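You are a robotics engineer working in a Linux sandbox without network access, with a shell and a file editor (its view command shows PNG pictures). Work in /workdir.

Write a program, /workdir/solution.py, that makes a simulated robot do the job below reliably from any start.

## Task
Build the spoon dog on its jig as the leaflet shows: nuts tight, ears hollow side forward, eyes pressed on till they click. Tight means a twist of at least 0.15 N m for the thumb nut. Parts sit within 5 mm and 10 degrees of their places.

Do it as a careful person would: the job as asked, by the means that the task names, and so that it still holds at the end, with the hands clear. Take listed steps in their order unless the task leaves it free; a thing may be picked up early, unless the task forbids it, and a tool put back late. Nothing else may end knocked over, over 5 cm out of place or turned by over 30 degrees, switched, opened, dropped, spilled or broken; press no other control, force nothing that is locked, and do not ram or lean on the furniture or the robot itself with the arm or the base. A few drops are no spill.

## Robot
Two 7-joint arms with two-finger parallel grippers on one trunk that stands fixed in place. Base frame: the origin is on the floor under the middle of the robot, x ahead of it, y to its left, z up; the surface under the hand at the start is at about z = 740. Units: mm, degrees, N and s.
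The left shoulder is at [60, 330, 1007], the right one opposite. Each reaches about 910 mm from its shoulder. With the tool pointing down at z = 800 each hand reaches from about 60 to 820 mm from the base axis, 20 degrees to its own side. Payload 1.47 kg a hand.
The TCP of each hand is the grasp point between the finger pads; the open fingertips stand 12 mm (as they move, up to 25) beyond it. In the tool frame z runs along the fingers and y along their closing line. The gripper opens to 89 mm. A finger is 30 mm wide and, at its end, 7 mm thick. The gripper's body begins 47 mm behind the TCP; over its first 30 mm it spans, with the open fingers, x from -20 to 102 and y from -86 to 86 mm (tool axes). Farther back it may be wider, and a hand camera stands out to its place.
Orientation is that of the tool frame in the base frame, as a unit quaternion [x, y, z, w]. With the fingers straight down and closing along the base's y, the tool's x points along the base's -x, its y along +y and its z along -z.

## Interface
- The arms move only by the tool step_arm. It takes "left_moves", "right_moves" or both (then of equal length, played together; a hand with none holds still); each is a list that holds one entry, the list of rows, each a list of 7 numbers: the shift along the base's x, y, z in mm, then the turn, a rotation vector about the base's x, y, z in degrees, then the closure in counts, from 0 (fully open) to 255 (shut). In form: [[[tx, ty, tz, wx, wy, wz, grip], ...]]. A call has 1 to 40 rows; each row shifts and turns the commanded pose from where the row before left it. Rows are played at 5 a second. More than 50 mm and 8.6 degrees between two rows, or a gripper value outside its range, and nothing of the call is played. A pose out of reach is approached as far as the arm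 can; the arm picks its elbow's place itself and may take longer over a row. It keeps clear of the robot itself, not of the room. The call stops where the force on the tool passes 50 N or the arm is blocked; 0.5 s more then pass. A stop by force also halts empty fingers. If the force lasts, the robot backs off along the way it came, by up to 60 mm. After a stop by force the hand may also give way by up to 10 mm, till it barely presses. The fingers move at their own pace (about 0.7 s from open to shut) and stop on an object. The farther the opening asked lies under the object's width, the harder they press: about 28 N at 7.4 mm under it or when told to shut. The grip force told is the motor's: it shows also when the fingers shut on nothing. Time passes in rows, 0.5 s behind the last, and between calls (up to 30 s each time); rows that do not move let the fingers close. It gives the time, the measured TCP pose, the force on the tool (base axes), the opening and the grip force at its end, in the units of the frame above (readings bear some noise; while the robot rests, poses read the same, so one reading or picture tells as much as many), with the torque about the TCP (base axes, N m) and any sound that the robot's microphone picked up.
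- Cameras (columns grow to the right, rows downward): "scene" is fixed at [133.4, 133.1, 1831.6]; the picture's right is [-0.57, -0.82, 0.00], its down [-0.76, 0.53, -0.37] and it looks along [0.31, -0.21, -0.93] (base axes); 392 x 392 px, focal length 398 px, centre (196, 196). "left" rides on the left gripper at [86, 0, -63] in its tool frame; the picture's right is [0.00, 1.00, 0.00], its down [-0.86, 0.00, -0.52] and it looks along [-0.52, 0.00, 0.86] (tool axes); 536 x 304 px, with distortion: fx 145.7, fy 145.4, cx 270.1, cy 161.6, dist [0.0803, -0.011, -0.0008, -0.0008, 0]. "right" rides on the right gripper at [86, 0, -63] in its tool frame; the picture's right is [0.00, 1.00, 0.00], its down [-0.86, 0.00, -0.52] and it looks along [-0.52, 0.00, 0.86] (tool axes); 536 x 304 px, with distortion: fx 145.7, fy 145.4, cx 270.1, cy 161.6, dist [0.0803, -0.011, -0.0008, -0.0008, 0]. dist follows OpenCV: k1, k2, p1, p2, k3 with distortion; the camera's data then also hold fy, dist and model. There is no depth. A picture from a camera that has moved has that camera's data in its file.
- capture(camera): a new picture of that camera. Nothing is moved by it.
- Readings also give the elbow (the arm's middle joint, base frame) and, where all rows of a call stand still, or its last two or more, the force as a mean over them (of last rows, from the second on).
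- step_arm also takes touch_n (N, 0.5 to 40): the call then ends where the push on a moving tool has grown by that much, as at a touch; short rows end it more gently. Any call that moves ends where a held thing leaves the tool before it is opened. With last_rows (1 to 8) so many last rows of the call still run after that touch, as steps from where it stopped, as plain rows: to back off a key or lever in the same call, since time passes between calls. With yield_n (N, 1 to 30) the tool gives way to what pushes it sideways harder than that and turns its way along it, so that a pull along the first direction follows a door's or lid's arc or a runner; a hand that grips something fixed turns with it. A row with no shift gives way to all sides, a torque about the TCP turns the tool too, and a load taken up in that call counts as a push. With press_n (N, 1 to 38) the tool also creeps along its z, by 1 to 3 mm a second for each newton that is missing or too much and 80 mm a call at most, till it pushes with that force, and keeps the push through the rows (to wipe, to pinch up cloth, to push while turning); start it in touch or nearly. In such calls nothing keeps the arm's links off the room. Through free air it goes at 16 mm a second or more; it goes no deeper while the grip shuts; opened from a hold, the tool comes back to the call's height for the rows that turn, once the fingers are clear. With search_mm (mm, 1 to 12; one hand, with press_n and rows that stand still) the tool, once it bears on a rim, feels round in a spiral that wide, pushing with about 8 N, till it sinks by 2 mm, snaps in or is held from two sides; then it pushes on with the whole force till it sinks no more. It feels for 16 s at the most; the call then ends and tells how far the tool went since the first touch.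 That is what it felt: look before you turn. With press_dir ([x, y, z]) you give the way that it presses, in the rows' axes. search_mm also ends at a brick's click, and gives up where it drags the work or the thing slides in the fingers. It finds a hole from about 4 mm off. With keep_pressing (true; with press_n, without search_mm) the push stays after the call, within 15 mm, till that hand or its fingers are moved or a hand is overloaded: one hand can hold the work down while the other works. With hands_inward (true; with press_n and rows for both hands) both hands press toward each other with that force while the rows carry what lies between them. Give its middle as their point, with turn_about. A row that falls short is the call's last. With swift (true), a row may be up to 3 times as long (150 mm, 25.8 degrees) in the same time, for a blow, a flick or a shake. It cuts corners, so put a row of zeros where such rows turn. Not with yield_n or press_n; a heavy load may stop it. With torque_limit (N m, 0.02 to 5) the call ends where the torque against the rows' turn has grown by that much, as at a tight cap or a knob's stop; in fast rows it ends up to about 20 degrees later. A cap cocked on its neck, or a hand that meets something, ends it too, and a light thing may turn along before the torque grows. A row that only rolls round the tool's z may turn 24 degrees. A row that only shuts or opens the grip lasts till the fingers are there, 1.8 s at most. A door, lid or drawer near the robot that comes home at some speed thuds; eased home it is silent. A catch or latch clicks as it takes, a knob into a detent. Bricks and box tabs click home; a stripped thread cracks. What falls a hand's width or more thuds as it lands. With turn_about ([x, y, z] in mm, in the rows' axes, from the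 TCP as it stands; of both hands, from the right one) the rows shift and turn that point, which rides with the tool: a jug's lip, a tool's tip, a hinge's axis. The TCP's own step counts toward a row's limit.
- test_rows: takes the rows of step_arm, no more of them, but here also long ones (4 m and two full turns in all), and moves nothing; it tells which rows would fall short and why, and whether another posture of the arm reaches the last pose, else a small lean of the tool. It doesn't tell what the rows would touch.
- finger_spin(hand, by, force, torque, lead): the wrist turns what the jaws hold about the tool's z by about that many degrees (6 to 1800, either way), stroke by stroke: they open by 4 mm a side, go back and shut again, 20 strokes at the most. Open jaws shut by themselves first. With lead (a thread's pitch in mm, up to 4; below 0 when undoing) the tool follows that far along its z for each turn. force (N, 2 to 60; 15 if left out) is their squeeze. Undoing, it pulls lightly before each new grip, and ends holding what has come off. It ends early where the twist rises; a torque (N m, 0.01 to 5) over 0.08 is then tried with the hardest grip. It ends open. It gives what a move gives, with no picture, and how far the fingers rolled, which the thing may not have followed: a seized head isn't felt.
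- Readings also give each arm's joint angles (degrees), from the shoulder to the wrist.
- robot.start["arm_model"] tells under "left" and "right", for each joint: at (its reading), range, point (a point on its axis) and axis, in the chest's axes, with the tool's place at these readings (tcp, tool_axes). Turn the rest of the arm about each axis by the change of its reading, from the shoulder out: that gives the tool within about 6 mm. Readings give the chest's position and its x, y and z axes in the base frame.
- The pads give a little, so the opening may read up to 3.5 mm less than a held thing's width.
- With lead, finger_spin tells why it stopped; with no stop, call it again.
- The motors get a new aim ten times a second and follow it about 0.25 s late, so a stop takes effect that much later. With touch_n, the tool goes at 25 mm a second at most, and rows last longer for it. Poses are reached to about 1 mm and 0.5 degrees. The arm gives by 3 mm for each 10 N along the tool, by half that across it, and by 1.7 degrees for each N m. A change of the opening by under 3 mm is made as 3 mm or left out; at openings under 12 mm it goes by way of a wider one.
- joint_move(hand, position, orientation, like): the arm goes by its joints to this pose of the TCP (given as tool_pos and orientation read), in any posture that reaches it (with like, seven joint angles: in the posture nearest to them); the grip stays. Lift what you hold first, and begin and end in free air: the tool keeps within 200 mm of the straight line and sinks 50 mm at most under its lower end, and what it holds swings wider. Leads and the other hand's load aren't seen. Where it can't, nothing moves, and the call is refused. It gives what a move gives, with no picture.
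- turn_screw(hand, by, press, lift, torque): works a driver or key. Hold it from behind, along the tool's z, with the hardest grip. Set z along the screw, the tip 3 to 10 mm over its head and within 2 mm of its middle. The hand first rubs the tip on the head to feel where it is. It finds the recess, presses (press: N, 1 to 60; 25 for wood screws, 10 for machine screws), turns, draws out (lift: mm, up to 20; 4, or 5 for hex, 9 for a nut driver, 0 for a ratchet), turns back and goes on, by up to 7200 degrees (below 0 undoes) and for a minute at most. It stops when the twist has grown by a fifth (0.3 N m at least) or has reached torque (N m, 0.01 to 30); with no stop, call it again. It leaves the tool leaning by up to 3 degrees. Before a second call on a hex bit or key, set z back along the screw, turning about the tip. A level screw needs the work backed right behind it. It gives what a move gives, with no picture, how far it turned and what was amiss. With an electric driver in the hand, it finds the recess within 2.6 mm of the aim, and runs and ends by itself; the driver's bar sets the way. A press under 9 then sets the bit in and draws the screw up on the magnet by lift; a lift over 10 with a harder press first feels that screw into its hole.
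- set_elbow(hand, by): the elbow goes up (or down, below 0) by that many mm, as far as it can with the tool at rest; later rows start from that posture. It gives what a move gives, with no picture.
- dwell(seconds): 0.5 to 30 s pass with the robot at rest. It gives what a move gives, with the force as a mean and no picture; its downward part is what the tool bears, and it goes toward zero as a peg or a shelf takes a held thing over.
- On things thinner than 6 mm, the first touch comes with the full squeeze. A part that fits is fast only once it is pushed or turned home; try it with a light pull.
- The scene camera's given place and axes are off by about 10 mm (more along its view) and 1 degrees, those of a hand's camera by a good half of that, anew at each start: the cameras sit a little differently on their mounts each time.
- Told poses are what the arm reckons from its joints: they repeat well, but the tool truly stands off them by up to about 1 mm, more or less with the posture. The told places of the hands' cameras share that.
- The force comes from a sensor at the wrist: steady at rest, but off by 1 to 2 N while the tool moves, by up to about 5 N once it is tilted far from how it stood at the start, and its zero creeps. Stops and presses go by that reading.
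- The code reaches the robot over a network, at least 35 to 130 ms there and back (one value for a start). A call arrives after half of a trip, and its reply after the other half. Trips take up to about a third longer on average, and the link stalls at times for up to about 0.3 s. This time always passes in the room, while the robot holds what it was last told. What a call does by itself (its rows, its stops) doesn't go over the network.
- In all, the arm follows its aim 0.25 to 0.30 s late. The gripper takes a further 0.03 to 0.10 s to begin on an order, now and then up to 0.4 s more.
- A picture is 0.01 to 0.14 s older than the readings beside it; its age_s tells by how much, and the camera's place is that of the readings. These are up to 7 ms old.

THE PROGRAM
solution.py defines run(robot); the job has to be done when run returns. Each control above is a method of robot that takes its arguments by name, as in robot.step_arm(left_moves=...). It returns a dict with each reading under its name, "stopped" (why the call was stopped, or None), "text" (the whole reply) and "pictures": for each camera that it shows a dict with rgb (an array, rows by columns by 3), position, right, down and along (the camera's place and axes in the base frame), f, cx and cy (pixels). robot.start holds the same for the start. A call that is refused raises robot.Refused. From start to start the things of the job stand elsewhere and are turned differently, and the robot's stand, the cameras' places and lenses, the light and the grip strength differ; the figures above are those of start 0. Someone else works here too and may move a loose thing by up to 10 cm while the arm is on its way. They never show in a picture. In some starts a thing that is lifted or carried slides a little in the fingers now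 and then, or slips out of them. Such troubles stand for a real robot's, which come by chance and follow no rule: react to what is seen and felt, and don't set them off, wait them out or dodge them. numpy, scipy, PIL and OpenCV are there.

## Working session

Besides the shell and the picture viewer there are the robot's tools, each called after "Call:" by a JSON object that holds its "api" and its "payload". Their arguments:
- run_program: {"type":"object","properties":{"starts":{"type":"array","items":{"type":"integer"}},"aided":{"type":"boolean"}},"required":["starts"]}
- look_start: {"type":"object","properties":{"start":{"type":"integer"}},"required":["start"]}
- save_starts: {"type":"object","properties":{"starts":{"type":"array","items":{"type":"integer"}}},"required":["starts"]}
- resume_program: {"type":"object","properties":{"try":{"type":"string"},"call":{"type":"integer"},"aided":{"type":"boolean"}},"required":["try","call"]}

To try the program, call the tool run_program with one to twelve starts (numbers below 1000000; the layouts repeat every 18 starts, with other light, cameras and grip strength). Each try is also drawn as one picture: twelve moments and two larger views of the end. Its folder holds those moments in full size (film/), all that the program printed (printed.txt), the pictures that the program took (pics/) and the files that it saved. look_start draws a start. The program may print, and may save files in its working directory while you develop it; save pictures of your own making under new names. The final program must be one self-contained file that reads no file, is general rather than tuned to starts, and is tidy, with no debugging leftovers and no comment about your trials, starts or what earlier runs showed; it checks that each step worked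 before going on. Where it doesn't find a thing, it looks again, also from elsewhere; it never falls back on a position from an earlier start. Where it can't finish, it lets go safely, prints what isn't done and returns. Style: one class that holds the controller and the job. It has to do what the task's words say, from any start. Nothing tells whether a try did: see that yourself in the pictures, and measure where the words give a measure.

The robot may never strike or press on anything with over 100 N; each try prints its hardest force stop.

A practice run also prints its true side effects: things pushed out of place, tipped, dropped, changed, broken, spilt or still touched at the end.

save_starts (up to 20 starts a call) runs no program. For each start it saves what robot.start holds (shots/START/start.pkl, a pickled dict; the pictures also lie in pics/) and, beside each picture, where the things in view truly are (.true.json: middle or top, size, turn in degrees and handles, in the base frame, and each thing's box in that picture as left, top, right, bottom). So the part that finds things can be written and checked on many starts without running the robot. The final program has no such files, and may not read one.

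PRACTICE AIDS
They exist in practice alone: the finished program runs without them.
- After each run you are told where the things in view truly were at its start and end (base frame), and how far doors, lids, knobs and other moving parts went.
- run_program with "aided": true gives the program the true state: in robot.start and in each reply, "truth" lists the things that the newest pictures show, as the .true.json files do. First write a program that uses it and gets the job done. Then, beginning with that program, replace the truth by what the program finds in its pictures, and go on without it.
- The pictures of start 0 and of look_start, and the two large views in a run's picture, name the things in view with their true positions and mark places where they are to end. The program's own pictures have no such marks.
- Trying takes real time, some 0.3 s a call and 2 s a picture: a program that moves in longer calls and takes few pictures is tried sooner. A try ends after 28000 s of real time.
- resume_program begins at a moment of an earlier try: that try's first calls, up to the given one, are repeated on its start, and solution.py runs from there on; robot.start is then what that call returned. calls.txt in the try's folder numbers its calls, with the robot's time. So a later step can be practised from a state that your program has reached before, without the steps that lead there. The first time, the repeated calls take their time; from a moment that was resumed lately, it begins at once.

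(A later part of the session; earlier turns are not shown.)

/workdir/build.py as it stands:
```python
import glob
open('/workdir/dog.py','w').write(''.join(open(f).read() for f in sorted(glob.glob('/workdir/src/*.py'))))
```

```bash
cd /workdir && cat src/i_plan.py src/g_grasp.py
```

```text
    # ------------------------------------------------------------ choosing grasps

    def holder(self, thing):
        return next((hand for hand in HANDS if self.held[hand] is thing), None)

    def strain(self, hand, tools):
        """A quick guess at how ill each tool pose suits a hand."""
        way, place = tools[..., :3, 2], tools[..., :3, 3]
        stretch, lean = norm(place - 270 * way - self.arms[hand].point[1]), angle(way, -Z)
        tips = place[..., 2] + 23 * way[..., 2] - 15 * np.abs(tools[..., 2, 0])
        body = place[..., 2] - 70 * way[..., 2] - 45 * np.sqrt(1.001 - way[..., 2] ** 2)
        fine = (stretch < 745) & (lean < 125) & (np.minimum(tips, body) > TABLE)
        return np.where(fine, (lean / 40) ** 2 + (np.maximum(0, stretch - 660) / 50) ** 2, np.inf)

    def grasp_cost(self, hand, tools, grasps, points, margin, arrives, spins):
        """How tight and awkward it is to come and go with the tool at each pose; infinite if it can't be done."""
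        clear = np.zeros(len(tools))
        sites = np.unique(np.column_stack([grasps.width, grasps.centre]), axis=0, return_inverse=True)[1].ravel()
        for site in range(sites.max() + 1):
            free = np.flatnonzero(sites == site)
            width, centre = grasps.width[free[0]], apply(tools[free], 20 * Z[None]).mean((0, 1))
            near = around(points, centre)
            free = free[hand_clearance(tools[free], opening(width), near[norm(near - centre) < 24], margin) >= margin]
            clear[free] = np.inf
            moves = [(opening(width), 0, shift(0, 0, -back)) for back in (0, 25, 50, 75)]
            moves += [(width, rise, np.eye(4)) for rise in (0, 15, 35)[:3 if arrives else 1]]
            moves += [(width + 13, -2, turn(Z, degrees)) for degrees in range(0, 180, 30) if spins and arrives]
            for gap, rise, move in moves:
                clear[free] = np.minimum(clear[free], self.room(shift(rise * Z) @ tools[free] @ move, gap, near))
                free = free[clear[free] >= margin]
        cost = np.where(clear >= margin, (np.maximum(0, 5 - clear) / 2.5) ** 2, np.inf)
        for move, worst in ((0, np.inf), (30, np.inf), (75, 5.0)):
            free = np.isfinite(cost)
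            moved = shift(0, 0, 45) @ tools[free] if arrives and move == 30 else tools[free] @ shift(0, 0, -move)
            cost[free] += np.minimum(self.posture_cost(hand, moved, thinned(points, 12.0))[0] / 3, worst)
        return cost

    def cheapest(self, hand, thing, start=True, goals=None, screwed=False, count=1, limit=30.0, rough=False):
        """The cheapest grasps with which a hand can take a thing where it is, let go of it at one of the goals,
        or both."""
        held = self.held[hand] is thing
        more = (rough_grasps if rough else low_grasps)(thing, self.things) if start and not held else ()
        grasps = together([grasps_of(thing.kind), *more])
        for way in self.shunned:
            if way.hand == hand and way.thing.kind is thing.kind:
                grasps.cost += 1.5 * ((norm(grasps.centre - way.centre) + np.abs(grasps.width - way.width) < 1)
                                      & (angle(grasps.tool[:, :3, 2], way.tool[:3, 2]) < 20))
        if held:
            grasps = Record(tool=inv(thing.in_hand)[None], cost=np.zeros(1), width=np.array([thing.width]),
                            centre=thing.centre[None], low=np.zeros(1, bool))
        if screwed:
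            grasps = some(grasps, along_axis(grasps))
        stations = [thing.pose @ thing.likes] * (start and not held) + [goals] * (goals is not None)
        points = self.obstacles(hand, thing, with_other=False)
        tools = [poses @ grasps.tool[:, None] for poses in stations]
        costs = [self.strain(hand, each) for each in tools]
        sure = [np.full(each.shape, np.inf) for each in costs]
        for side in list(range(len(stations)))[::-1] * (40 if len(grasps.cost) else 0):
            total = np.sort(grasps.cost + sum(each.min(1) for each in sure))
            bound = min(limit, total[min(count, len(total)) - 1] - 0.7)
            hope = costs[side] + (grasps.cost + sum(each.min(1) for each in costs if each is not costs[side]))[:, None]
            open_ = np.flatnonzero((hope < bound) & np.isinf(sure[side]) & (costs[side] < sure[side].min(1)[:, None]))
            if len(open_):
                at = np.unravel_index(open_[np.argsort(hope.ravel()[open_])[:300]], hope.shape)
                costs[side][at] += self.grasp_cost(hand, tools[side][at], some(grasps, at[0]), points,
                                                   0.3 if held else 1.3, stations[side] is goals, screwed)
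                sure[side][at] = costs[side][at]
        total = grasps.cost + sum(each.min(1) for each in sure)
        grasps.cost = total
        return [Record(**vars(some(grasps, at)), hand=hand, thing=thing, then="mount",
                       poses=[poses[each[at].argmin()] for poses, each in zip(stations, sure)])
                for at in np.argsort(total)[:count] if total[at] < limit]

    def free_ground(self, thing):
        """For each cell of the ground, how far it is from the other things and from the table's rim."""
        ground = ground_at(TABLE)
        free = on_table(ground, self.jig, 20) & ~on_slab(ground, self.jig, -25) & (ground[..., 0] < self.jig.pose[0, 3] + 100)
        for each in self.things:
            if each.slab:
                free &= ~on_slab(ground, each)
            elif each is not thing:
                free[ground_cells(apply(each.pose, each.points))] = False
        return cv2.distanceTransform(np.uint8(free), cv2.DIST_L2, 5) * CELL

    def hands_for(self, thing):
        return [self.holder(thing)] if self.holder(thing) else HANDS

    def places_aside(self, thing, rests):
        """For the three best free spots on the table, the poses in which a thing may be left there."""
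        room = self.free_ground(thing)
        spots = ground_at(TABLE)[::6, ::6][room[::6, ::6] > 12]
        poses = np.array([spin @ shift(-apply(rest, thing.middle) * [1, 1, 0]) @ rest for rest in rests for spin in SPINS[::2]])
        shapes = apply(poses, thinned(thing.points, 6 + thing.radius / 4))
        free = np.array([room[ground_cells(shapes + spot)].min(1) for spot in spots]).reshape(-1, len(poses))
        stretch = np.max([norm((spots - arm.point[0])[:, :2]) for arm in self.arms.values()], 0)
        worth = np.percentile(free, 80, axis=1).clip(0, 60) + free.max(1).clip(0, 25)
        worth -= 0.3 * np.maximum(stretch - 580, 0) + 0.3 * np.maximum(330 - spots[:, 0], 0)
        worth[free.max(1) < 8] = -np.inf
        for _ in range(3):
            if np.isfinite(worth).any():
                best = worth.argmax()
                worth[norm(spots - spots[best]) < 60] = -np.inf
                yield shift(spots[best] + Z) @ poses[free[best] >= min(20, 0.7 * free[best].max())]

    def ways_aside(self, thing, rests):
        """Ways to set a thing down on the table in one of these resting poses."""
        for goals, hand in itertools.product(self.places_aside(thing, rests), self.hands_for(thing)):
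            for way in self.cheapest(hand, thing, goals=goals):
                way.then = "set down"
                yield way

    def ways_by_table(self, thing, rests, goals, screwed, changes):
        """Ways to a goal that set the thing down and take it anew, with that many more changes of grasp."""
        for way in self.ways_aside(thing, rests):
            lying = make_thing(thing.kind, way.poses[-1])
            if thing.kind in STEADY and lying.pose[2, 2] > 0.9:
                lying.pose = levelled(lying.pose, thing.middle)
            set_down(lying, self.things)
            self.things[self.things.index(thing)] = lying
            way.cost += 3 + min((each.cost for each in self.ways(lying, goals, screwed, changes)), default=np.inf)
            self.things[self.things.index(lying)] = thing
            yield way

    def meeting(self, giver, gives, takes, middle):
        """The cost and pose of the best place in the air for a thing on which both hands have these grasps."""
        grasps = {giver: gives, other(giver): takes}
        base = pose(Rotation.align_vectors(-Y, grasps["left"][:3, 2] - grasps["right"][:3, 2])[0].as_matrix())
        x, y = self.jig.pose[:2, 3]
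        poses = np.array([shift(x - 110, y / 3, z) @ turn(Z, yaw) @ turn(X, roll) @ turn(Y, pitch) @ base @ shift(-middle)
                          for z in (900, 970) for yaw in (-25, 0, 25) for roll in (-25, 0, 25) for pitch in range(0, 360, 30)])
        cost = sum(0.2 * self.strain(hand, poses @ grasp) for hand, grasp in grasps.items()) + (poses[:, 2, 3] - 900) / 150
        poses, cost, joints = poses[np.argsort(cost)[:70]], np.sort(cost)[:70], {}
        points = thinned(np.concatenate([apply(each.pose, each.points) for each in self.things
                                         if each not in self.held.values()] + [TRUNK]), 10.0)
        for hand, grasp in grasps.items():
            awkward, joints[hand] = self.posture_cost(hand, poses @ grasp, points)
            cost += awkward + self.posture_cost(hand, poses @ grasp @ shift(0, 0, -70), points)[0] / 2
            cost[self.room(poses @ grasp, 30, points) < 24] = np.inf
        cost[self.between_arms(giver, joints[giver], joints[other(giver)]) < 10] = np.inf
        return cost.min(), poses[cost.argmin()]

    def ways_by_air(self, thing, giver, goals, screwed):
        """Ways to a goal that pass the thing from one hand to the other."""
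        taking = self.cheapest(other(giver), thing, False, goals, screwed, 150, 9.0)
        giving = self.cheapest(giver, thing, count=300, limit=12.0) if taking else []
        if not giving:
            return
        likes = thing.likes[::3]
        gives, takes = np.array([way.tool for way in giving]), np.array([like @ way.tool for way in taking for like in likes])
        cost = np.add.outer([way.cost for way in giving], np.repeat([way.cost for way in taking], len(likes)))
        cost += (np.maximum(0, 95 - angle(gives[:, None, :3, 2], takes[:, :3, 2])) / 18) ** 2
        order, count = np.argsort(cost, axis=None)[:16000], 0
        for first, second in (np.unravel_index(order[at:at + 800], cost.shape) for at in range(0, len(order), 800)):
            widths = np.array([(giving[a].width, taking[b // len(likes)].width) for a, b in zip(first, second)])
            between, clear = inv(gives[first]) @ takes[second], np.zeros(len(first))
            for mine, theirs in np.unique(widths, axis=0):
                free = np.flatnonzero((widths == (mine, theirs)).all(1))
                clear[free] = 6.0
                for poses, gap, their_gap in ((between, opening(theirs), mine), (inv(between), opening(mine), theirs),
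                                              (between, theirs, mine), (between @ shift(0, 0, -20), opening(theirs), mine)):
                    clear[free] = np.minimum(clear[free], hand_clearance(poses[free], gap, hand_points(round(their_gap)), 6.0))
                    free = free[clear[free] > 1.8]
            total = np.where(clear > 1.8, cost[first, second] + (6 - clear) ** 2 / 6, np.inf)
            for at in np.argsort(total)[:min(3, np.isfinite(total).sum())]:
                way, onward = Record(**vars(giving[first[at]])), taking[second[at] // len(likes)]
                awkward, way.meeting = self.meeting(giver, way.tool, takes[second[at]], thing.middle)
                way.taker = Record(hand=other(giver), tool=takes[second[at]], width=onward.width,
                                   centre=apply(likes[second[at] % len(likes)], onward.centre), low=False)
                way.cost, way.then = total[at] + awkward + 3, "pass"
                count += np.isfinite(awkward)
                yield way
            if count >= 4:
                return

    def ways(self, thing, goals, screwed, changes):
        """Ways to bring a thing to one of the goals with that many changes of grasp."""
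        hands, steady = self.hands_for(thing), thing.kind in STEADY
        if changes == 0:
            return [way for hand in hands for way in self.cheapest(hand, thing, True, goals, screwed)]
        if changes == 1:
            ways = [way for hand in hands for way in self.ways_by_air(thing, hand, goals, screwed)]
            count = 4 * (steady or not any(np.isfinite(way.cost) for way in ways))
            return ways + list(itertools.islice(self.ways_by_table(thing, usual_rests(thing), goals, screwed, 0), count))
        ways = [way for aside in itertools.islice(self.places_aside(thing, thing.rests[:1]), int(steady))
                for hand in hands for way in self.ways_by_air(thing, hand, aside, False)]
        for rest in thing.rests[1:4]:
            if not any(np.isfinite(way.cost) for way in ways):
                ways += itertools.islice(self.ways_by_table(thing, [rest], goals, screwed, 1), 1)
        return ways

    def plan(self, things, step):
        """The cheapest way to bring one of the things to a step's seat. A hold in which mounting has failed
        is soon given up."""
        goals, ways = self.find(step.support).pose @ step.seat @ step.kind.likes, []
        for changes, good, fair in ((0, 3, 16 if self.holder(things[0]) else 9), (1, 14, np.inf), (2, np.inf, np.inf)):
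            for thing in things:
                for way in self.ways(thing, goals, step.finish == "screw", changes):
                    way.cost += 8 * thing.misses * (changes == 0)
                    ways.append(way)
                if min((way.cost for way in ways), default=np.inf) < good:
                    break
            best = min(ways, key=lambda way: way.cost, default=None)
            if best and best.cost < fair:
                return best
        return self.way_out(things[0])

    def way_out(self, thing):
        """A way to take a thing anyhow from where it lies ill, and to put it down elsewhere."""
        ways = [way for hand in HANDS for way in self.cheapest(hand, thing, rough=True)] if not self.holder(thing) else []
        if not ways:
            raise Lost(thing, f"there is no way to bring the {thing.name} to its place")
        way = min(ways, key=lambda way: way.cost)
        way.then = "put down"
        return way


# ---------------------------------------------------------------- grasps and the leaflet's steps

NUT_TORQUE, PITCH = 0.25, 1.0
MOST_MISSES = 4  # after so many mishaps with one hold, the thing is put down as it is


def opening(width):
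    """The gap with which the fingers come to a thing and leave it."""
    return round(max(width + 8, 14))


def thinned(points, spacing):
    cells = np.int64(np.floor(points / spacing)) @ [1 << 40, 1 << 20, 1]
    return points[np.unique(cells, return_index=True)[1]]


def around(points, place):
    """The points near a place, the sparser the farther off they are."""
    far = norm(points - place)
    return np.concatenate([points[far < 45], thinned(points[(far >= 45) & (far < 90)], 5.0),
                           thinned(points[(far >= 90) & (far < 420)], 11.0)])


def grasps_at(site, flips):
    """Tool poses that put the pads on a grip site, and how poor a hold each gives."""
    centre, tools, costs = site.line.mean(0), [], []
    level = X if abs(site.closing[2]) > 0.99 else unit(np.cross(site.closing, Z))
    for closing, degrees in itertools.product((site.closing, -site.closing)[:flips], range(0, 360, 15)):
        way = turn(closing, degrees)[:3, :3] @ level
        axes = np.column_stack([np.cross(closing, way), closing, way])
        x, _, z = ((site.line - centre) @ axes).T
        tips = np.unique(np.round(z.max() * np.array([0.3, 0.7, 1, 1, 1, 1]) + [0, 0, 0.5, 3, 6, 12]))
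        for tip, side in itertools.product(tips, (0, -7, 7, -11.5, 11.5, -17, 17)):
            inset = np.minimum(15 - np.abs(x - side), tip - z)
            if (inset > 0.3).mean() > 0.45:
                tools.append(pose(axes, centre) @ shift(side, 0, tip - finger_tip(site.width)))
                costs.append(site.cost + 3 * (inset <= 0.3).mean() + (side / 16) ** 2 + tip / 30
                             + (max(0, 5 - inset[inset > 0.3].mean()) / 2.5) ** 2)
    return np.array(tools), np.array(costs)


def usable(kind, site, tools, cost, low=False):
    """Those of the grasps on a site in which nothing but the pads touches the thing."""
    points = around(kind.points, site.line.mean(0))
    clear = hand_clearance(tools, site.width + 4, points, 2.0)
    tools, cost = tools[clear > 0.9], (cost + 1.5 * (2 - clear))[clear > 0.9]
    free = np.min([hand_clearance(tools @ shift(0, 0, -back), opening(site.width), points, 2.0)
                   for back in (0, 12, 26)], 0) > 1.5
    return Record(tool=tools[free], cost=cost[free], width=np.full(free.sum(), site.width),
                  centre=np.tile(site.line.mean(0), (free.sum(), 1)), low=np.full(free.sum(), low))


def together(records):
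    return Record(**{key: np.concatenate([getattr(each, key) for each in records]) for key in vars(records[0])})


@functools.lru_cache(maxsize=None)
def grasps_of(kind):
    """The grasps of a kind, in its own axes."""
    return together([usable(kind, site, *grasps_at(site, 1 if len(kind.likes) > 1 else 2)) for site in kind.grips])


def over_floor(tool, width, things):
    """The tool pose next to this one with the fingers straight down and their tips just over the floor."""
    tips = apply(tool, np.array([(x, y * (opening(width) / 2 + 7), finger_tip(width)) for x in (-15, 15) for y in (-1, 1)]))
    height = floor_under(tips, things).max() + 0.45 + max(finger_tip(width), finger_tip(opening(width)))
    return shift(*tips.mean(0)[:2], height) @ turn(Z, heading(tool)) @ turn(X, 180)


def low_grasps(thing, things):
    """More grasps for a thing where it lies flat: with the fingertips on the floor."""
    for site in thing.grips:
        closing, line = thing.pose[:3, :3] @ site.closing, apply(thing.pose, site.line)
        if len(thing.likes) == 1 and abs(closing[2]) < 0.3 and (line[:, 2] - floor_under(line, things)).mean() < 6:
            start = shift(line.mean(0)) @ turn(Z, np.degrees(np.arctan2(closing[1], closing[0])) + 90) @ turn(X, 180)
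            sides = np.repeat([0, -7, 7, -11.5, 11.5], 2)
            tools = [over_floor(start @ turn(Z, 180 * number) @ shift(side, 0, 0), site.width, things)
                     for number, side in enumerate(sides)]
            if (apply(inv(tools[0]), line)[:, 2] < finger_tip(site.width) + 0.2).mean() > 0.6:
                yield usable(thing.kind, site, inv(thing.pose) @ np.array(tools), site.cost + 2 + (sides / 16) ** 2, True)


def rough_grasps(thing, things):
    """More grasps for a thing where it lies, across any part that the fingers can straddle. It may turn in them."""
    points = apply(thing.pose, thinned(thing.points, 2.5))
    leans = [np.eye(4)] + [turn(Z, yaw) @ turn(Y, lean) @ turn(Z, -yaw) for lean in (22, 44) for yaw in range(0, 360, 60)]
    turns = np.array([lean @ turn(Z, yaw) @ turn(X, 180) for lean in leans for yaw in range(0, 360, 20)])
    corners = np.array([(x, y, finger_tip(10)) for x in (-15, 15) for y in (-14, 14)])
    for spot in thinned(points, 8 + thing.radius / 8):
        tools = shift(spot) @ turns @ shift(0, 0, 5 - finger_tip(10))
        tips = apply(tools, corners)
        tools[:, 2, 3] += np.maximum(0, 1.2 + floor_under(tips, things) - tips[..., 2]).max(1)
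        x, y, z = np.moveaxis(apply(inv(tools), points[norm(points - spot) < 60]), -1, 0)
        between = (np.abs(x) < 16) & (np.abs(y) < 30) & (z < finger_tip(10))
        held = (between & (np.abs(x) < 12) & (z < finger_tip(10) - 1.5)).sum(1) > 5
        low, high = np.where(between, y, 30).min(1), np.where(between, y, -30).max(1)
        tools[:, :3, 3] += tools[:, :3, 1] * (low + high)[:, None] / 2
        for width in (6, 12, 20, 28):
            fits = held & (high - low <= width) & (high - low > width - 8)
            if fits.any():
                site = Record(line=apply(inv(thing.pose), spot[None]), width=width)
                cost = 5 + width / 6 + norm(spot - points.mean(0)) / 30
                yield usable(thing.kind, site, inv(thing.pose) @ tools[fits], np.full(fits.sum(), cost))


def usual_rests(thing):
    """The poses in which a thing is best set down. One with a round foot may lean, as it rights itself."""
    if thing.kind in (NUT, EYE) and thing.pose[2, 2] < 0.9:
        leans = (15, 30) if thing.kind is EYE else (15,)
        return [np.eye(4)] + [shift(0, 0, lean / 10) @ turn(X, lean) @ spin for lean in leans for spin in SPINS[::3]]
    return thing.rests[:1] if thing.kind in STEADY else thing.rests[1:3]


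def along_axis(grasps):
    """Which grasps hold a nut by its knurl so that the wrist's roll turns it."""
    return (grasps.tool[:, 2, 2] < -0.997) & (norm(grasps.centre[:, :2] - apply(grasps.tool, 22 * Z[None])[:, 0, :2]) < 3) \
        & (grasps.width > 20)


def likeliest_hole(tries, play, reach):
    """Where, within reach, a hole with that much play most likely is, after tries (x, y, height) that came down
    on its rim."""
    if not len(tries):
        return np.zeros(2)
    spots = np.stack(np.meshgrid(*[np.linspace(-reach, reach, 31)] * 2), -1).reshape(-1, 2)
    far = norm(spots[:, None] - tries[:, :2])
    rim = tries[:, 2] - 0.6 * far.clip(None, play + 1.8)
    cost = 0.5 * (norm(spots) / (1.0 + play)) ** 2 + 0.5 * len(tries) * rim.var(1) / 0.5 ** 2
    return spots[(cost - np.log(1.02 - np.exp(-0.5 * (far / play) ** 4)).sum(1)).argmin()]


def make_step(name, kind, support, seat, entry, play, finish="rest"):
    """A part's seat on its support, how far it goes from where the two first overlap, and by how much it may
    miss the way in. Within `inside` of its seat it has surely found that way."""
    return Record(name=name, kind=kind, support=support, seat=shift(seat), entry=entry, play=play, finish=finish,
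                  inside=7.5 if finish == "screw" else entry - 3.8, thing=None, fast=False)


def leaflet_steps():
    studs = (("shoulder", SHOULDER), ("hip", HIP))
    steps = [make_step("spine", SPINE, JIG, (0, 0, POST_TOP), 10.0, 0.8)]
    steps += [make_step(kind.name, kind, SPINE, (HIP if hind else SHOULDER, 0, -POST_TOP), 22.5 if left else 30.5, 1.3)
              for (hind, left), kind in LEGS.items()]
    steps += [make_step(f"{name} spacer", SPACER, SPINE, (x, 0, 22.4), 14.6, 1.3) for name, x in studs]
    steps += [make_step(f"{name} nut", NUT, SPINE, (x, 0, 28.4), 8.6, 1.2, "screw") for name, x in studs]
    steps += [make_step("tail", TAIL, SPINE, (122, 0, 5.7), 12.0, 0.8),
              make_step("tongue", TONGUE, SPINE, (NECK, 0, 42), 25.2, 1.3),
              make_step("skull", SKULL, SPINE, (NECK, 0, 48.8), 18.4, 1.3),
              make_step("neck nut", NUT, SPINE, (NECK, 0, 56.9), 10.3, 1.2, "screw")]
    steps += [make_step(f"{side} eye", EYE, SKULL, pin, 4.0, 0.6, "click") for side, pin in zip(HANDS, EYE_PINS)]
    steps += [make_step(f"{side} ear", EAR, SKULL, (x, y, z - 12), 12.0, 0.8) for side, (x, y, z) in zip(HANDS, EAR_SOCKETS)]
    return steps
```

```bash
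cd /workdir && export OPENBLAS_NUM_THREADS=1 OMP_NUM_THREADS=1 && cp -r src bak/src_ctx8a
python3 build.py && (timeout 560 python3 mock.py 0 > tmp/m0.txt 2>&1 & timeout 560 python3 mock.py 4 > tmp/m4.txt 2>&1; wait); tail -5 tmp/m0.txt tmp/m4.txt; grep -c . tmp/mock/0/log.txt; grep TROUBLE tmp/mock/0/log.txt tmp/mock/4/log.txt | head -20; sed -n 248,266p src/j_job.py
```

```text
360
        moves = [(0, 0, rise / 2), (0, 0, rise / 2), (*(spot - off[:2]), 0), (0, 0, 0)]
        self.play(hand, [[*move, 0, 0, 0, self.grip[hand]] for move in moves])
        self.feel(hand, shift(0, 0, step.inside - 4.5 - self.off_seat(hand, goal)[2]) @ self.tool(hand), 3.0, 1.0)
        self.note("  peck", spot, self.off_seat(hand, goal))
        return self.off_seat(hand, goal)

    def find_way_in(self, hand, step, goal):
        """Pecks about over a seat till the held part goes in. A shallow seat is told by the height of its rim."""
        inside, tries = step.inside, []
        if step.finish != "rest":
            aside, sink = {"click": (4.0, 2.5), "screw": (5.0, 1.5)}[step.finish]
            inside = self.peck(hand, step, goal, np.array([0.0, aside]))[2] - sink
        reach = step.play + min(1.6 + 0.8 * self.held[hand].misses, 2.4)
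        for _ in range(12):
            tries.append(self.peck(hand, step, goal, likeliest_hole(np.array(tries), step.play, reach)))
            if tries[-1][2] < inside:
                self.note("  in after", len(tries), step.name, tries[-1])
                return True
        return Falsetail: option used in invalid context -- 5
```

```bash
cd /workdir && for f in tmp/m0.txt tmp/m4.txt; do tail -n 4 $f; done; cat harness.py | head -80; cat solution.py; cat rs
```

```text
MOCK t1207 placed left ear
MOCK t1265 contact right ear 0.2
MOCK t1266 placed right ear
The spoon dog is built.
MOCK t1388 placed left ear
MOCK t1446 contact right ear 0.5
MOCK t1447 placed right ear
The spoon dog is built.
import sys,pickle,time,traceback,os
sys.path.insert(0,'/workdir')
from dog import *
np.set_printoptions(precision=1,suppress=True,linewidth=200)
KINDS={k.name:k for k in (JIG,LEAFLET,SPOON_BOARD,FITTINGS_BOARD,SPINE,*LEGS.values(),NUT,EYE,SPACER,TAIL,TONGUE,SKULL,EAR)}
def fmt(x):
    if isinstance(x,(float,np.floating)): return '%.2f'%x
    if isinstance(x,np.ndarray): return '['+' '.join('%.1f'%v if abs(v)<100 else '%.0f'%v for v in x.ravel())+']'
    if isinstance(x,(list,tuple)): return '('+' '.join(fmt(v) for v in x)+')'
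    return str(x)
class Dev(SpoonDog):
    def __init__(s,robot,resume=None):
        s.log=open('log.txt','w',buffering=1); s.pics=[]; s.tag=''; s.n=0; s.np=0; s.start=robot.start; s.resumed=bool(resume); s.last=False
        if resume:
            c=pickle.load(open(resume,'rb')); now=dict(robot.start); robot.start={**c['start'],**now}; s.start=robot.start
        super().__init__(robot)
        if resume:
            s.n=c['n']; s.mounts.update(c['mounts']); s.grip=c['grip']; s.unexplored=0.0; s.readings={**c['readings'],**now}
            for name,extra in c['things']:
                t=make_thing(KINDS[name],np.eye(4)); vars(t).update(extra); s.things.append(t)
            s.jig=s.things[0]
            for h,i in c['held'].items(): s.held[h]=None if i is None else s.things[i]
            for st,i in zip(s.steps,c['done']): st.thing=None if i is None else s.things[i]; st.fast=i is not None
    def checkpoint(s):
        ix=lambda t:s.things.index(t) if t in s.things else None
        pickle.dump(dict(n=s.n,start={k:v for k,v in s.start.items() if k in('arm_model','chest position')},mounts=s.mounts,grip=s.grip,
          readings={k:v for k,v in s.readings.items() if k not in('pictures',)},
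          things=[(t.name,{k:v for k,v in vars(t).items() if k not in vars(t.kind) and k!='kind'}) for t in s.things],
          held={h:ix(t) for h,t in s.held.items()},done=[ix(st.thing) for st in s.steps]),open(f'c{s.n}.pkl','wb'))
    def note(s,*w):
        print('[%d t%.0f c%.0f p%d]'%(s.n,s.readings['clock'],time.process_time(),s.np),*[fmt(x) for x in w],file=s.log)
    def call(s,control,**a):
        s.n+=1
        r=super().call(control,**a)
        s.truth=r.get('truth')
        if r.get('stopped') and 'touch_n' not in a: s.note('stopped',control,r['stopped'])
        if 'left_tool_pos' in r or 'right_tool_pos' in r:
            with open('calls.log','a') as f: print(s.n,control,{k:v for k,v in a.items() if not k.endswith('_moves')},repr(r.get('text'))[:1500],file=f)
        return r
    def picture(s,hand):
        p=super().picture(hand); q=Record(**vars(p)); q.n=s.n; q.truth=s.truth; q.tag=s.tag; q.world=[(t.name,t.pose.copy()) for t in s.things]; q.load=q.load.astype(np.float16)
        q.held={h:(t.name,t.in_hand.copy()) for h,t in s.held.items() if t}
        os.makedirs('p',exist_ok=True); pickle.dump(q,open(f'p/{s.np}.pkl','wb')); s.np+=1; return p
    def do(s,step):
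        if s.resumed and step.thing and step.fast and not s.last: return
        s.checkpoint(); s.note('=====',step.name); s.tag=step.name
        return super().do(step)
    def prepare(s):
        if not s.resumed: super().prepare()
    def last_look(s):
        s.last=True; s.checkpoint(); s.note('===== last look'); super().last_look()
    def measure_hold(s,hand,*a):
        r=super().measure_hold(hand,*a); s.versus(s.held[hand]); return r
    def look_closely(s,thing):
        super().look_closely(thing); s.versus(thing)
    def versus(s,t):
        tr=[x for x in (s.truth or []) if t.name.split()[-1] in x['name'] and 'board' not in x['name']] if isinstance(s.truth,list) else []
        if tr:
            x=min(tr,key=lambda x:norm(middle_of(t)-x['centre'])); s.note('   truth',middle_of(t)-x['centre'],'tilt',angle(t.pose[:3,2],Z),x.get('tilt'))
    def plan(s,things,step):
        s.checkpoint()
        return super().plan(things,step)
    def mount(s,step,way):
        s.checkpoint(); s.note('--- mount')
        return super().mount(step,way)
def guarded(d,f):
    try: f(d)
    except Exception: print(traceback.format_exc()[-160:]); d.note(traceback.format_exc())
    d.note('END')
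import sys
sys.path.insert(0,'/workdir')
RESUME=None
def run(robot):
    from harness import Dev,guarded
    guarded(Dev(robot,RESUME),lambda d:d.build())
#!/bin/bash
# rs RUN CALL : build and point solution.py at that checkpoint (no args: from the start)
cd /workdir; python3 build.py
if [ -z "$1" ]; then sed -i "s|^RESUME=.*|RESUME=None|" solution.py; else ls runs/$1/c$2.pkl && sed -i "s|^RESUME=.*|RESUME='/workdir/runs/$1/c$2.pkl'|" solution.py; fi
```

```bash
cd /workdir && ./rs
```

```text
(no output)
```

Call:
{"api": "run_program", "payload": {"starts": [1,4,5,9,10,14], "aided": true}}

```text
start 1: the program ran to its end; ended at 2043 s after 807 calls; force stops 0; side effects: none; picture: runs/024_start1/film.png
truly, at the start (base frame, mm): spoon spine middle [460.0, 311.0, 767.0], turned -89.0 degrees; spoon tongue middle [401.0, 420.0, 768.0], turned -84.0 degrees; spoon skull middle [308.0, 398.0, 779.0], turned -84.0 degrees; right hind leg middle [688.0, -225.0, 791.0], turned 83.0 degrees; left hind leg middle [446.0, -84.0, 795.0], turned 4.0 degrees; right front leg middle [549.0, -133.0, 791.0], turned 93.0 degrees; left front leg middle [473.0, -247.0, 795.0], turned -16.0 degrees; spoon ear middle [350.0, -75.0, 780.0], turned -90.0 degrees; spoon ear middle [350.0, -125.0, 780.0], turned -90.0 degrees; spoon tail middle [350.0, -186.0, 793.0], turned -90.0 degrees; spacer ring middle [350.0, -230.0, 759.0], turned -90.0 degrees; spacer ring middle [350.0, -275.0, 759.0], turned -90.0 degrees; thumb nut middle [262.0, 10.0, 749.0], turned -158.0 degrees; thumb nut middle [426.0, -172.0, 749.0], turned -20.0 degrees; thumb nut middle [558.0, -45.0, 749.0], turned 111.0 degrees; bead eye middle [316.0, -65.0, 756.0], turned 41.0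 degrees
truly, at the end (base frame, mm): spoon spine middle [470.0, 154.0, 869.0], turned -90.0 degrees; spoon tongue middle [471.0, 261.0, 884.0], turned -90.0 degrees; spoon skull middle [471.0, 245.0, 895.0], turned -90.0 degrees; right hind leg middle [491.0, 72.0, 803.0], turned -88.0 degrees; left hind leg middle [448.0, 71.0, 807.0], turned -90.0 degrees; right front leg middle [493.0, 184.0, 803.0], turned -91.0 degrees; left front leg middle [449.0, 185.0, 807.0], turned -92.0 degrees; spoon ear middle [456.0, 229.0, 922.0], turned -90.0 degrees; spoon ear middle [486.0, 230.0, 922.0], turned -89.0 degrees; spoon tail middle [470.0, 16.0, 886.0], turned -90.0 degrees; spacer ring middle [470.0, 53.0, 865.0], turned -73.0 degrees; spacer ring middle [470.0, 153.0, 865.0], turned -93.0 degrees; thumb nut middle [470.0, 207.0, 907.0], turned 34.0 degrees; thumb nut middle [470.0, 53.0, 877.0], turned -166.0 degrees; thumb nut middle [470.0, 153.0, 877.0], turned -111.0 degrees; bead eye middle [462.0, 255.0, 904.0], turned -93.0 degrees
The spoon dog is built.

start 4: the program ran to its end; ended at 2491 s after 1039 calls; force stops 0; side effects: none; picture: runs/024_start4/film.png
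truly, at the start (base frame, mm): spoon spine middle [756.0, 534.0, 761.0], turned -161.0 degrees; spoon tongue middle [560.0, 476.0, 768.0], turned -87.0 degrees; spoon skull middle [466.0, 459.0, 779.0], turned -87.0 degrees; right hind leg middle [594.0, -98.0, 791.0], turned -91.0 degrees; left hind leg middle [704.0, -94.0, 795.0], turned 7.0 degrees; right front leg middle [877.0, -126.0, 791.0], turned 154.0 degrees; left front leg middle [653.0, -219.0, 795.0], turned 92.0 degrees; spoon ear middle [505.0, -4.0, 780.0], turned -90.0 degrees; spoon ear middle [504.0, -54.0, 780.0], turned -90.0 degrees; spoon tail middle [504.0, -115.0, 793.0], turned -90.0 degrees; spacer ring middle [503.0, -159.0, 759.0], turned -90.0 degrees; spacer ring middle [503.0, -204.0, 759.0], turned -90.0 degrees; thumb nut middle [457.0, 259.0, 749.0], turned 26.0 degrees; thumb nut middle [692.0, 34.0, 752.0], turned -166.0 degrees; thumb nut middle [436.0, 131.0, 749.0], turned -151.0 degrees; bead eye middle [496.0, 76.0, 746.0], turned -174.0 degrees
truly, at the end (base frame, mm): spoon spine middle [620.0, 205.0, 869.0], turned -90.0 degrees; spoon tongue middle [618.0, 311.0, 884.0], turned -89.0 degrees; spoon skull middle [618.0, 295.0, 895.0], turned -89.0 degrees; right hind leg middle [641.0, 122.0, 803.0], turned -87.0 degrees; left hind leg middle [598.0, 121.0, 807.0], turned -90.0 degrees; right front leg middle [640.0, 236.0, 803.0], turned -88.0 degrees; left front leg middle [598.0, 234.0, 807.0], turned -89.0 degrees; spoon ear middle [603.0, 279.0, 922.0], turned -88.0 degrees; spoon ear middle [634.0, 279.0, 922.0], turned -89.0 degrees; spoon tail middle [620.0, 67.0, 886.0], turned -90.0 degrees; spacer ring middle [620.0, 103.0, 865.0], turned 28.0 degrees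; spacer ring middle [620.0, 203.0, 865.0], turned -104.0 degrees; thumb nut middle [620.0, 203.0, 877.0], turned 144.0 degrees; thumb nut middle [620.0, 257.0, 907.0], turned 63.0 degrees; thumb nut middle [620.0, 103.0, 877.0], turned 133.0 degrees; bead eye middle [610.0, 305.0, 904.0], turned 107.0 degrees
The spoon dog is built.

start 5: the program ran to its end; ended at 2210 s after 930 calls; force stops 0; side effects: none; picture: runs/024_start5/film.png
truly, at the start (base frame, mm): spoon spine middle [548.0, 147.0, 791.0], turned 137.0 degrees; spoon tongue middle [514.0, 333.0, 768.0], turned -91.0 degrees; spoon skull middle [419.0, 322.0, 779.0], turned -91.0 degrees; right hind leg middle [546.0, -189.0, 791.0], turned -3.0 degrees; left hind leg middle [563.0, -347.0, 795.0], turned 95.0 degrees; right front leg middle [765.0, -368.0, 791.0], turned -125.0 degrees; left front leg middle [732.0, -249.0, 795.0], turned -30.0 degrees; spoon ear middle [450.0, -175.0, 780.0], turned -90.0 degrees; spoon ear middle [450.0, -225.0, 780.0], turned -90.0 degrees; spoon tail middle [450.0, -286.0, 793.0], turned -90.0 degrees; spacer ring middle [450.0, -330.0, 759.0], turned -90.0 degrees; spacer ring middle [450.0, -375.0, 759.0], turned -90.0 degrees; thumb nut middle [585.0, 10.0, 761.0], turned 54.0 degrees; thumb nut middle [626.0, -87.0, 761.0], turned 87.0 degrees; thumb nut middle [537.0, -125.0, 749.0], turned 127.0 degrees; bead eye middle [407.0, -57.0, 746.0], turned 130.0 degrees
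truly, at the end (base frame, mm): spoon spine middle [570.0, 54.0, 869.0], turned -90.0 degrees; spoon tongue middle [569.0, 161.0, 884.0], turned -90.0 degrees; spoon skull middle [570.0, 145.0, 895.0], turned -90.0 degrees; right hind leg middle [591.0, -28.0, 803.0], turned -87.0 degrees; left hind leg middle [549.0, -29.0, 807.0], turned -90.0 degrees; right front leg middle [592.0, 84.0, 803.0], turned -92.0 degrees; left front leg middle [548.0, 84.0, 807.0], turned -90.0 degrees; spoon ear middle [554.0, 129.0, 922.0], turned -90.0 degrees; spoon ear middle [586.0, 129.0, 922.0], turned -90.0 degrees; spoon tail middle [571.0, -83.0, 886.0], turned -90.0 degrees; spacer ring middle [570.0, -47.0, 865.0], turned 1.0 degrees; spacer ring middle [569.0, 53.0, 865.0], turned -90.0 degrees; thumb nut middle [570.0, -47.0, 877.0], turned 74.0 degrees; thumb nut middle [570.0, 53.0, 877.0], turned -44.0 degrees; thumb nut middle [569.0, 107.0, 907.0], turned -161.0 degrees; bead eye middle [561.0, 155.0, 904.0], turned 99.0 degrees
The spoon dog is built.

start 9: the program ran to its end; ended at 2423 s after 954 calls; force stops 0; side effects: none; picture: runs/024_start9/film.png
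truly, at the start (base frame, mm): spoon spine middle [434.0, 6.0, 766.0], turned -146.0 degrees; spoon tongue middle [455.0, 273.0, 768.0], turned -82.0 degrees; spoon skull middle [363.0, 249.0, 779.0], turned -82.0 degrees; right hind leg middle [350.0, -110.0, 791.0], turned 27.0 degrees; left hind leg middle [741.0, -324.0, 795.0], turned -141.0 degrees; right front leg middle [519.0, -223.0, 791.0], turned 60.0 degrees; left front leg middle [563.0, -395.0, 795.0], turned -171.0 degrees; spoon ear middle [394.0, -215.0, 780.0], turned -87.0 degrees; spoon ear middle [397.0, -265.0, 780.0], turned -87.0 degrees; spoon tail middle [400.0, -326.0, 793.0], turned -87.0 degrees; spacer ring middle [402.0, -370.0, 759.0], turned -87.0 degrees; spacer ring middle [404.0, -415.0, 759.0], turned -87.0 degrees; thumb nut middle [521.0, -137.0, 761.0], turned -52.0 degrees; thumb nut middle [355.0, -374.0, 759.0], turned -177.0 degrees; thumb nut middle [355.0, -311.0, 759.0], turned 40.0 degrees; bead eye middle [275.0, -265.0, 746.0], turned -103.0 degrees
truly, at the end (base frame, mm): spoon spine middle [520.0, 5.0, 869.0], turned -90.0 degrees; spoon tongue middle [518.0, 112.0, 884.0], turned -88.0 degrees; spoon skull middle [519.0, 95.0, 895.0], turned -88.0 degrees; right hind leg middle [541.0, -78.0, 803.0], turned -87.0 degrees; left hind leg middle [498.0, -80.0, 807.0], turned -88.0 degrees; right front leg middle [540.0, 36.0, 803.0], turned -88.0 degrees; left front leg middle [496.0, 34.0, 807.0], turned -87.0 degrees; spoon ear middle [504.0, 79.0, 922.0], turned -86.0 degrees; spoon ear middle [535.0, 80.0, 922.0], turned -88.0 degrees; spoon tail middle [521.0, -133.0, 886.0], turned -90.0 degrees; spacer ring middle [520.0, -97.0, 865.0], turned 12.0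 degrees; spacer ring middle [520.0, 3.0, 865.0], turned 167.0 degrees; thumb nut middle [520.0, -97.0, 877.0], turned 152.0 degrees; thumb nut middle [520.0, 57.0, 907.0], turned 143.0 degrees; thumb nut middle [520.0, 3.0, 877.0], turned 177.0 degrees; bead eye middle [527.0, 105.0, 904.0], turned -178.0 degrees
The spoon dog is built.

start 10: the program ran to its end; ended at 2404 s after 675 calls; force stops 0; side effects: sd nut0 on the floor; picture: runs/024_start10/film.png
truly, at the start (base frame, mm): spoon spine middle [566.0, 208.0, 760.0], turned 20.0 degrees; spoon tongue middle [617.0, 530.0, 768.0], turned -95.0 degrees; spoon skull middle [521.0, 525.0, 779.0], turned -95.0 degrees; right hind leg middle [647.0, 37.0, 791.0], turned -2.0 degrees; left hind leg middle [895.0, -106.0, 795.0], turned 147.0 degrees; right front leg middle [767.0, -29.0, 791.0], turned -94.0 degrees; left front leg middle [722.0, -154.0, 795.0], turned -153.0 degrees; spoon ear middle [550.0, 25.0, 780.0], turned -90.0 degrees; spoon ear middle [550.0, -25.0, 780.0], turned -90.0 degrees; spoon tail middle [550.0, -86.0, 793.0], turned -90.0 degrees; spacer ring middle [550.0, -130.0, 759.0], turned -90.0 degrees; spacer ring middle [550.0, -175.0, 759.0], turned -90.0 degrees; thumb nut middle [447.0, -131.0, 749.0], turned 95.0 degrees; thumb nut middle [512.0, 21.0, 759.0], turned 5.0 degrees; thumb nut middle [449.0, 104.0, 749.0], turned 46.0 degrees; bead eye middle [426.0, -204.0, 746.0], turned -139.0 degrees
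truly, at the end (base frame, mm): spoon spine middle [670.0, 254.0, 869.0], turned -90.0 degrees; spoon tongue middle [617.0, 530.0, 768.0], turned -95.0 degrees; spoon skull middle [521.0, 525.0, 779.0], turned -95.0 degrees; right hind leg middle [690.0, 172.0, 803.0], turned -87.0 degrees; left hind leg middle [646.0, 169.0, 807.0], turned -85.0 degrees; right front leg middle [692.0, 284.0, 803.0], turned -90.0 degrees; left front leg middle [649.0, 285.0, 807.0], turned -91.0 degrees; spoon ear middle [550.0, 25.0, 780.0], turned -90.0 degrees; spoon ear middle [550.0, -25.0, 780.0], turned -90.0 degrees; spoon tail middle [550.0, -87.0, 793.0], turned -90.0 degrees; spacer ring middle [670.0, 153.0, 865.0], turned -19.0 degrees; thumb nut middle [670.0, 253.0, 877.0], turned -89.0 degrees; thumb nut middle [449.0, 104.0, 749.0], turned 46.0 degrees; bead eye middle [627.0, -33.0, 746.0], turned -74.0 degrees; spoon board middle [618.0, 547.0, 768.0], turned -95.0 degrees
The hip nut can't be made out in its place.
The hip nut can't be made out in its place.
The hip nut can't be made out in its place.
Stopped: the hip nut can't be mounted: the hip nut isn't fast.
Not done: hip nut, tail, tongue, skull, neck nut, left eye, right eye, left ear, right ear.

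start 14: the program ran to its end; ended at 2272 s after 884 calls; force stops 0; side effects: none; picture: runs/024_start14/film.png
truly, at the start (base frame, mm): spoon spine middle [642.0, 465.0, 756.0], turned 83.0 degrees; spoon tongue middle [444.0, 425.0, 768.0], turned -88.0 degrees; spoon skull middle [349.0, 410.0, 779.0], turned -88.0 degrees; right hind leg middle [344.0, 106.0, 791.0], turned -27.0 degrees; left hind leg middle [618.0, -223.0, 795.0], turned -79.0 degrees; right front leg middle [544.0, -85.0, 791.0], turned 140.0 degrees; left front leg middle [494.0, -259.0, 795.0], turned -82.0 degrees; spoon ear middle [406.0, -70.0, 780.0], turned -94.0 degrees; spoon ear middle [402.0, -120.0, 780.0], turned -94.0 degrees; spoon tail middle [399.0, -181.0, 793.0], turned -94.0 degrees; spacer ring middle [396.0, -225.0, 759.0], turned -94.0 degrees; spacer ring middle [393.0, -270.0, 759.0], turned -94.0 degrees; thumb nut middle [386.0, -314.0, 749.0], turned -7.0 degrees; thumb nut middle [382.0, 239.0, 749.0], turned 97.0 degrees; thumb nut middle [267.0, -226.0, 749.0], turned 169.0 degrees; bead eye middle [423.0, 121.0, 746.0], turned 125.0 degrees
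truly, at the end (base frame, mm): spoon spine middle [520.0, 155.0, 869.0], turned -90.0 degrees; spoon tongue middle [518.0, 262.0, 884.0], turned -89.0 degrees; spoon skull middle [520.0, 245.0, 895.0], turned -90.0 degrees; right hind leg middle [543.0, 68.0, 803.0], turned -97.0 degrees; left hind leg middle [497.0, 70.0, 807.0], turned -87.0 degrees; right front leg middle [544.0, 183.0, 803.0], turned -95.0 degrees; left front leg middle [497.0, 185.0, 807.0], turned -89.0 degrees; spoon ear middle [406.0, -71.0, 780.0], turned -94.0 degrees; spoon ear middle [403.0, -121.0, 780.0], turned -94.0 degrees; spoon tail middle [520.0, 17.0, 886.0], turned -90.0 degrees; thumb nut middle [520.0, 53.0, 877.0], turned 22.0 degrees; thumb nut middle [520.0, 153.0, 877.0], turned 125.0 degrees; thumb nut middle [520.0, 207.0, 907.0], turned -68.0 degrees; bead eye middle [448.0, 257.0, 746.0], turned 30.0 degrees; spoon board middle [443.0, 441.0, 768.0], turned -88.0 degrees
Stopped: the right eye can't be mounted: there is no way to bring the eye to its place.
Not done: right eye, left ear, right ear.
```

```bash
cd /workdir; for s in 1 4 5 9 10 14; do echo "== $s"; grep -h "TROUBLE\|heard\|Traceback" runs/024_start$s/log.txt | cut -c1-150; done
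```

```text
== 1
[225 t435 c51 p68] TROUBLE the left front leg slipped out of the fingers
[595 t1617 c143 p178] TROUBLE the eye isn't where it was
[641 t1720 c158 p193] heard snap
[698 t1833 c161 p205] heard snap
[749 t1928 c168 p218] TROUBLE the ear isn't where it was
== 4
[218 t410 c60 p61] TROUBLE the right hind leg slipped out of the fingers
[310 t614 c87 p87] TROUBLE the fingers didn't close on the left front leg
[478 t973 c145 p133] heard thud
[479 t974 c145 p133] TROUBLE the spacer slipped out of the fingers
[769 t1814 c184 p212] heard thud
[770 t1815 c184 p212] TROUBLE the nut slipped out of the fingers
[895 t2222 c201 p245] heard snap
[927 t2288 c204 p253] heard snap
[978 t2375 c210 p268] TROUBLE the ear isn't where it was
== 5
[278 t559 c71 p87] TROUBLE the left front leg isn't where it was
[343 t678 c83 p109] TROUBLE the left hind leg slipped out of the fingers
[760 t1901 c165 p223] heard snap
[800 t1977 c169 p233] heard snap
[816 t2003 c173 p238] TROUBLE the ear isn't where it was
[866 t2094 c180 p255] TROUBLE the ear isn't where it was
== 9
[76 t137 c30 p29] TROUBLE no room for the fingers at the nut
[392 t798 c105 p119] TROUBLE no clear way for the left hand
[539 t1421 c129 p154] TROUBLE the tongue stays 4.0 mm off its seat
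[539 t1421 c130 p154] TROUBLE there is no way to bring the tongue to its place
[546 t1437 c130 p154] TROUBLE the tongue was put down
[735 t1985 c160 p199] heard snap
[800 t2114 c163 p211] heard snap
[858 t2229 c172 p224] TROUBLE the ear isn't where it was
== 10
[476 t1074 c98 p139] heard thud, thud
[543 t1483 c121 p163] TROUBLE the hip nut isn't fast
[616 t1951 c154 p194] TROUBLE the hip nut isn't fast
[673 t2399 c179 p216] TROUBLE the hip nut isn't fast
== 14
[513 t1306 c112 p143] TROUBLE the tongue stays 4.1 mm off its seat
[543 t1393 c114 p148] TROUBLE the tongue stays 3.2 mm off its seat
[704 t1835 c134 p184] heard thud
[705 t1836 c134 p184] TROUBLE the eye slipped out of the fingers
[776 t1989 c147 p201] heard snap
[789 t2020 c155 p204] TROUBLE no room for the fingers at the eye
[796 t2035 c163 p207] TROUBLE no room for the fingers at the eye
[807 t2055 c172 p210] TROUBLE the fingers didn't close on the eye
[838 t2125 c188 p220] TROUBLE the fingers didn't close on the eye
[855 t2165 c205 p227] TROUBLE there is no way to bring the eye to its place
[869 t2212 c222 p234] TROUBLE there is no way to bring the eye to its place
[883 t2257 c239 p241] TROUBLE there is no way to bring the eye to its place
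```

```bash
cd /workdir && cat lg; W=200 X="agree\|route\|lift 0\|--- m" ./lg 024_start10 425 48
```

```text
#!/bin/bash
# lg run from_call [n]
grep "^\[" runs/$1/log.txt | awk -v a=${2:-0} '{n=substr($1,2)+0; if(n>=a)print}' | sed 's/ t[0-9]* c[0-9]*//' | cut -c1-${W:-170} | grep -v "${X:-over \|--- mount\|====}" | head -${3:-60}
[429 p127] align spine 0.69 876 [-1.0 0.5 0.5 -0.0 -0.0 -0.2]
[432 p128] watch [1.8 -8.4 5.2] 186.67 own [1.9 -6.9 7.0]
[434 p129] watch [-5.9 -4.6 6.6] 144.06 own [1.9 -6.9 7.0]
[435 p129] in hand nut (0.71 0.70) 2 0.71 412 [-0.2 -0.0 -0.6] [-0.4 -0.6 -0.3]
[435 p129]    truth [-0.2 0.5 0.4] tilt 0.98 0
[438 p129]   peck [0.0 5.0] [0.8 5.1 8.6]
[440 p129]   peck [0.0 0.0] [-0.6 -0.0 5.4]
[440 p129]   in after 1 shoulder nut [-0.6 -0.0 5.4]
[441 p129] spin 1000.00 [670 254 901]
[442 p129] spin 1080.00 [670 253 898]
[443 p129] stopped finger_spin the twist at the wrist rose to the torque asked for
[443 p129] spin 84.00 [671 253 897]
[449 p131] inspect shoulder nut 0.66 199 [0.3 0.1 -0.4] [2.1 0.4 -0.1]
[449 p131] ===== hip nut
[449 p131] way nut left mount 2.58 width 23.00 tip [0.0 -0.0 12.3] z [0.0 -0.0 -1.0] leans (0 0)
[455 p134] locate nut 0.69 was 0.70 [0.3 0.2 -0.3 -0.1 -0.1 1.0]
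[457 p134] at grasp nut [0.5 0.2 -0.3] False
[458 p134] closed 23.00 for 23.00 (0.70 0.30 -0.10)
[465 p137] align spine 0.64 659 [0.7 0.7 0.6 -0.0 0.0 0.0]
[467 p138] watch [-1.9 -8.3 5.2] 113.21 own [3.5 5.9 7.3]
[469 p139] watch [-3.7 -5.8 7.2] 144.19 own [3.5 5.9 7.3]
[470 p139] in hand nut (0.59 0.58) 2 0.59 491 [-0.2 0.3 -0.4] [-0.6 0.1 -0.0]
[470 p139]    truth [0.5 0.0 -0.1] tilt 0.69 1
[473 p139]   peck [0.0 5.0] [-0.4 5.4 8.3]
[475 p139]   peck [0.0 0.0] [-0.1 -0.5 6.1]
[475 p139]   in after 1 hip nut [-0.1 -0.5 6.1]
[476 p139] heard thud, thud
[476 p139] stopped finger_spin the grip shut on nothing
[476 p139] spin 250.00 [671 148 912]
[477 p139] stopped finger_spin the jaws are shut, and hold nothing
[477 p139] spin 0.00 [671 148 912]
[478 p139] stopped finger_spin the jaws are shut, and hold nothing
[478 p139] spin 0.00 [671 148 912]
[479 p139] stopped finger_spin the jaws are shut, and hold nothing
[479 p139] spin 0.00 [671 148 912]
[480 p139] stopped finger_spin the jaws are shut, and hold nothing
[480 p139] spin 0.00 [671 148 912]
[486 p141] inspect hip nut 0.28 208 [1.9 0.1 -1.3] [-6.2 -3.5 1.0]
[492 p144] inspect hip nut 0.21 361 [0.6 -1.2 0.2] [-3.4 -0.5 -0.7]
[500 p148] board fittings board 1.85 0.53 0.62
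[500 p148] found ()
[518 p156] elbow left [31.1 -97.2 13.3] [23.0 -61.4 5.2] [-0.9 0.2 0.1]
[527 p160] board spoon board 0.34 0.71 0.76
[527 p160] board fittings board 1.40 0.58 0.66
[527 p160] found ()
[527 p160] board spoon board 0.34 0.71 0.76
[527 p160] board fittings board 1.40 0.58 0.66
[527 p160] found ()
```

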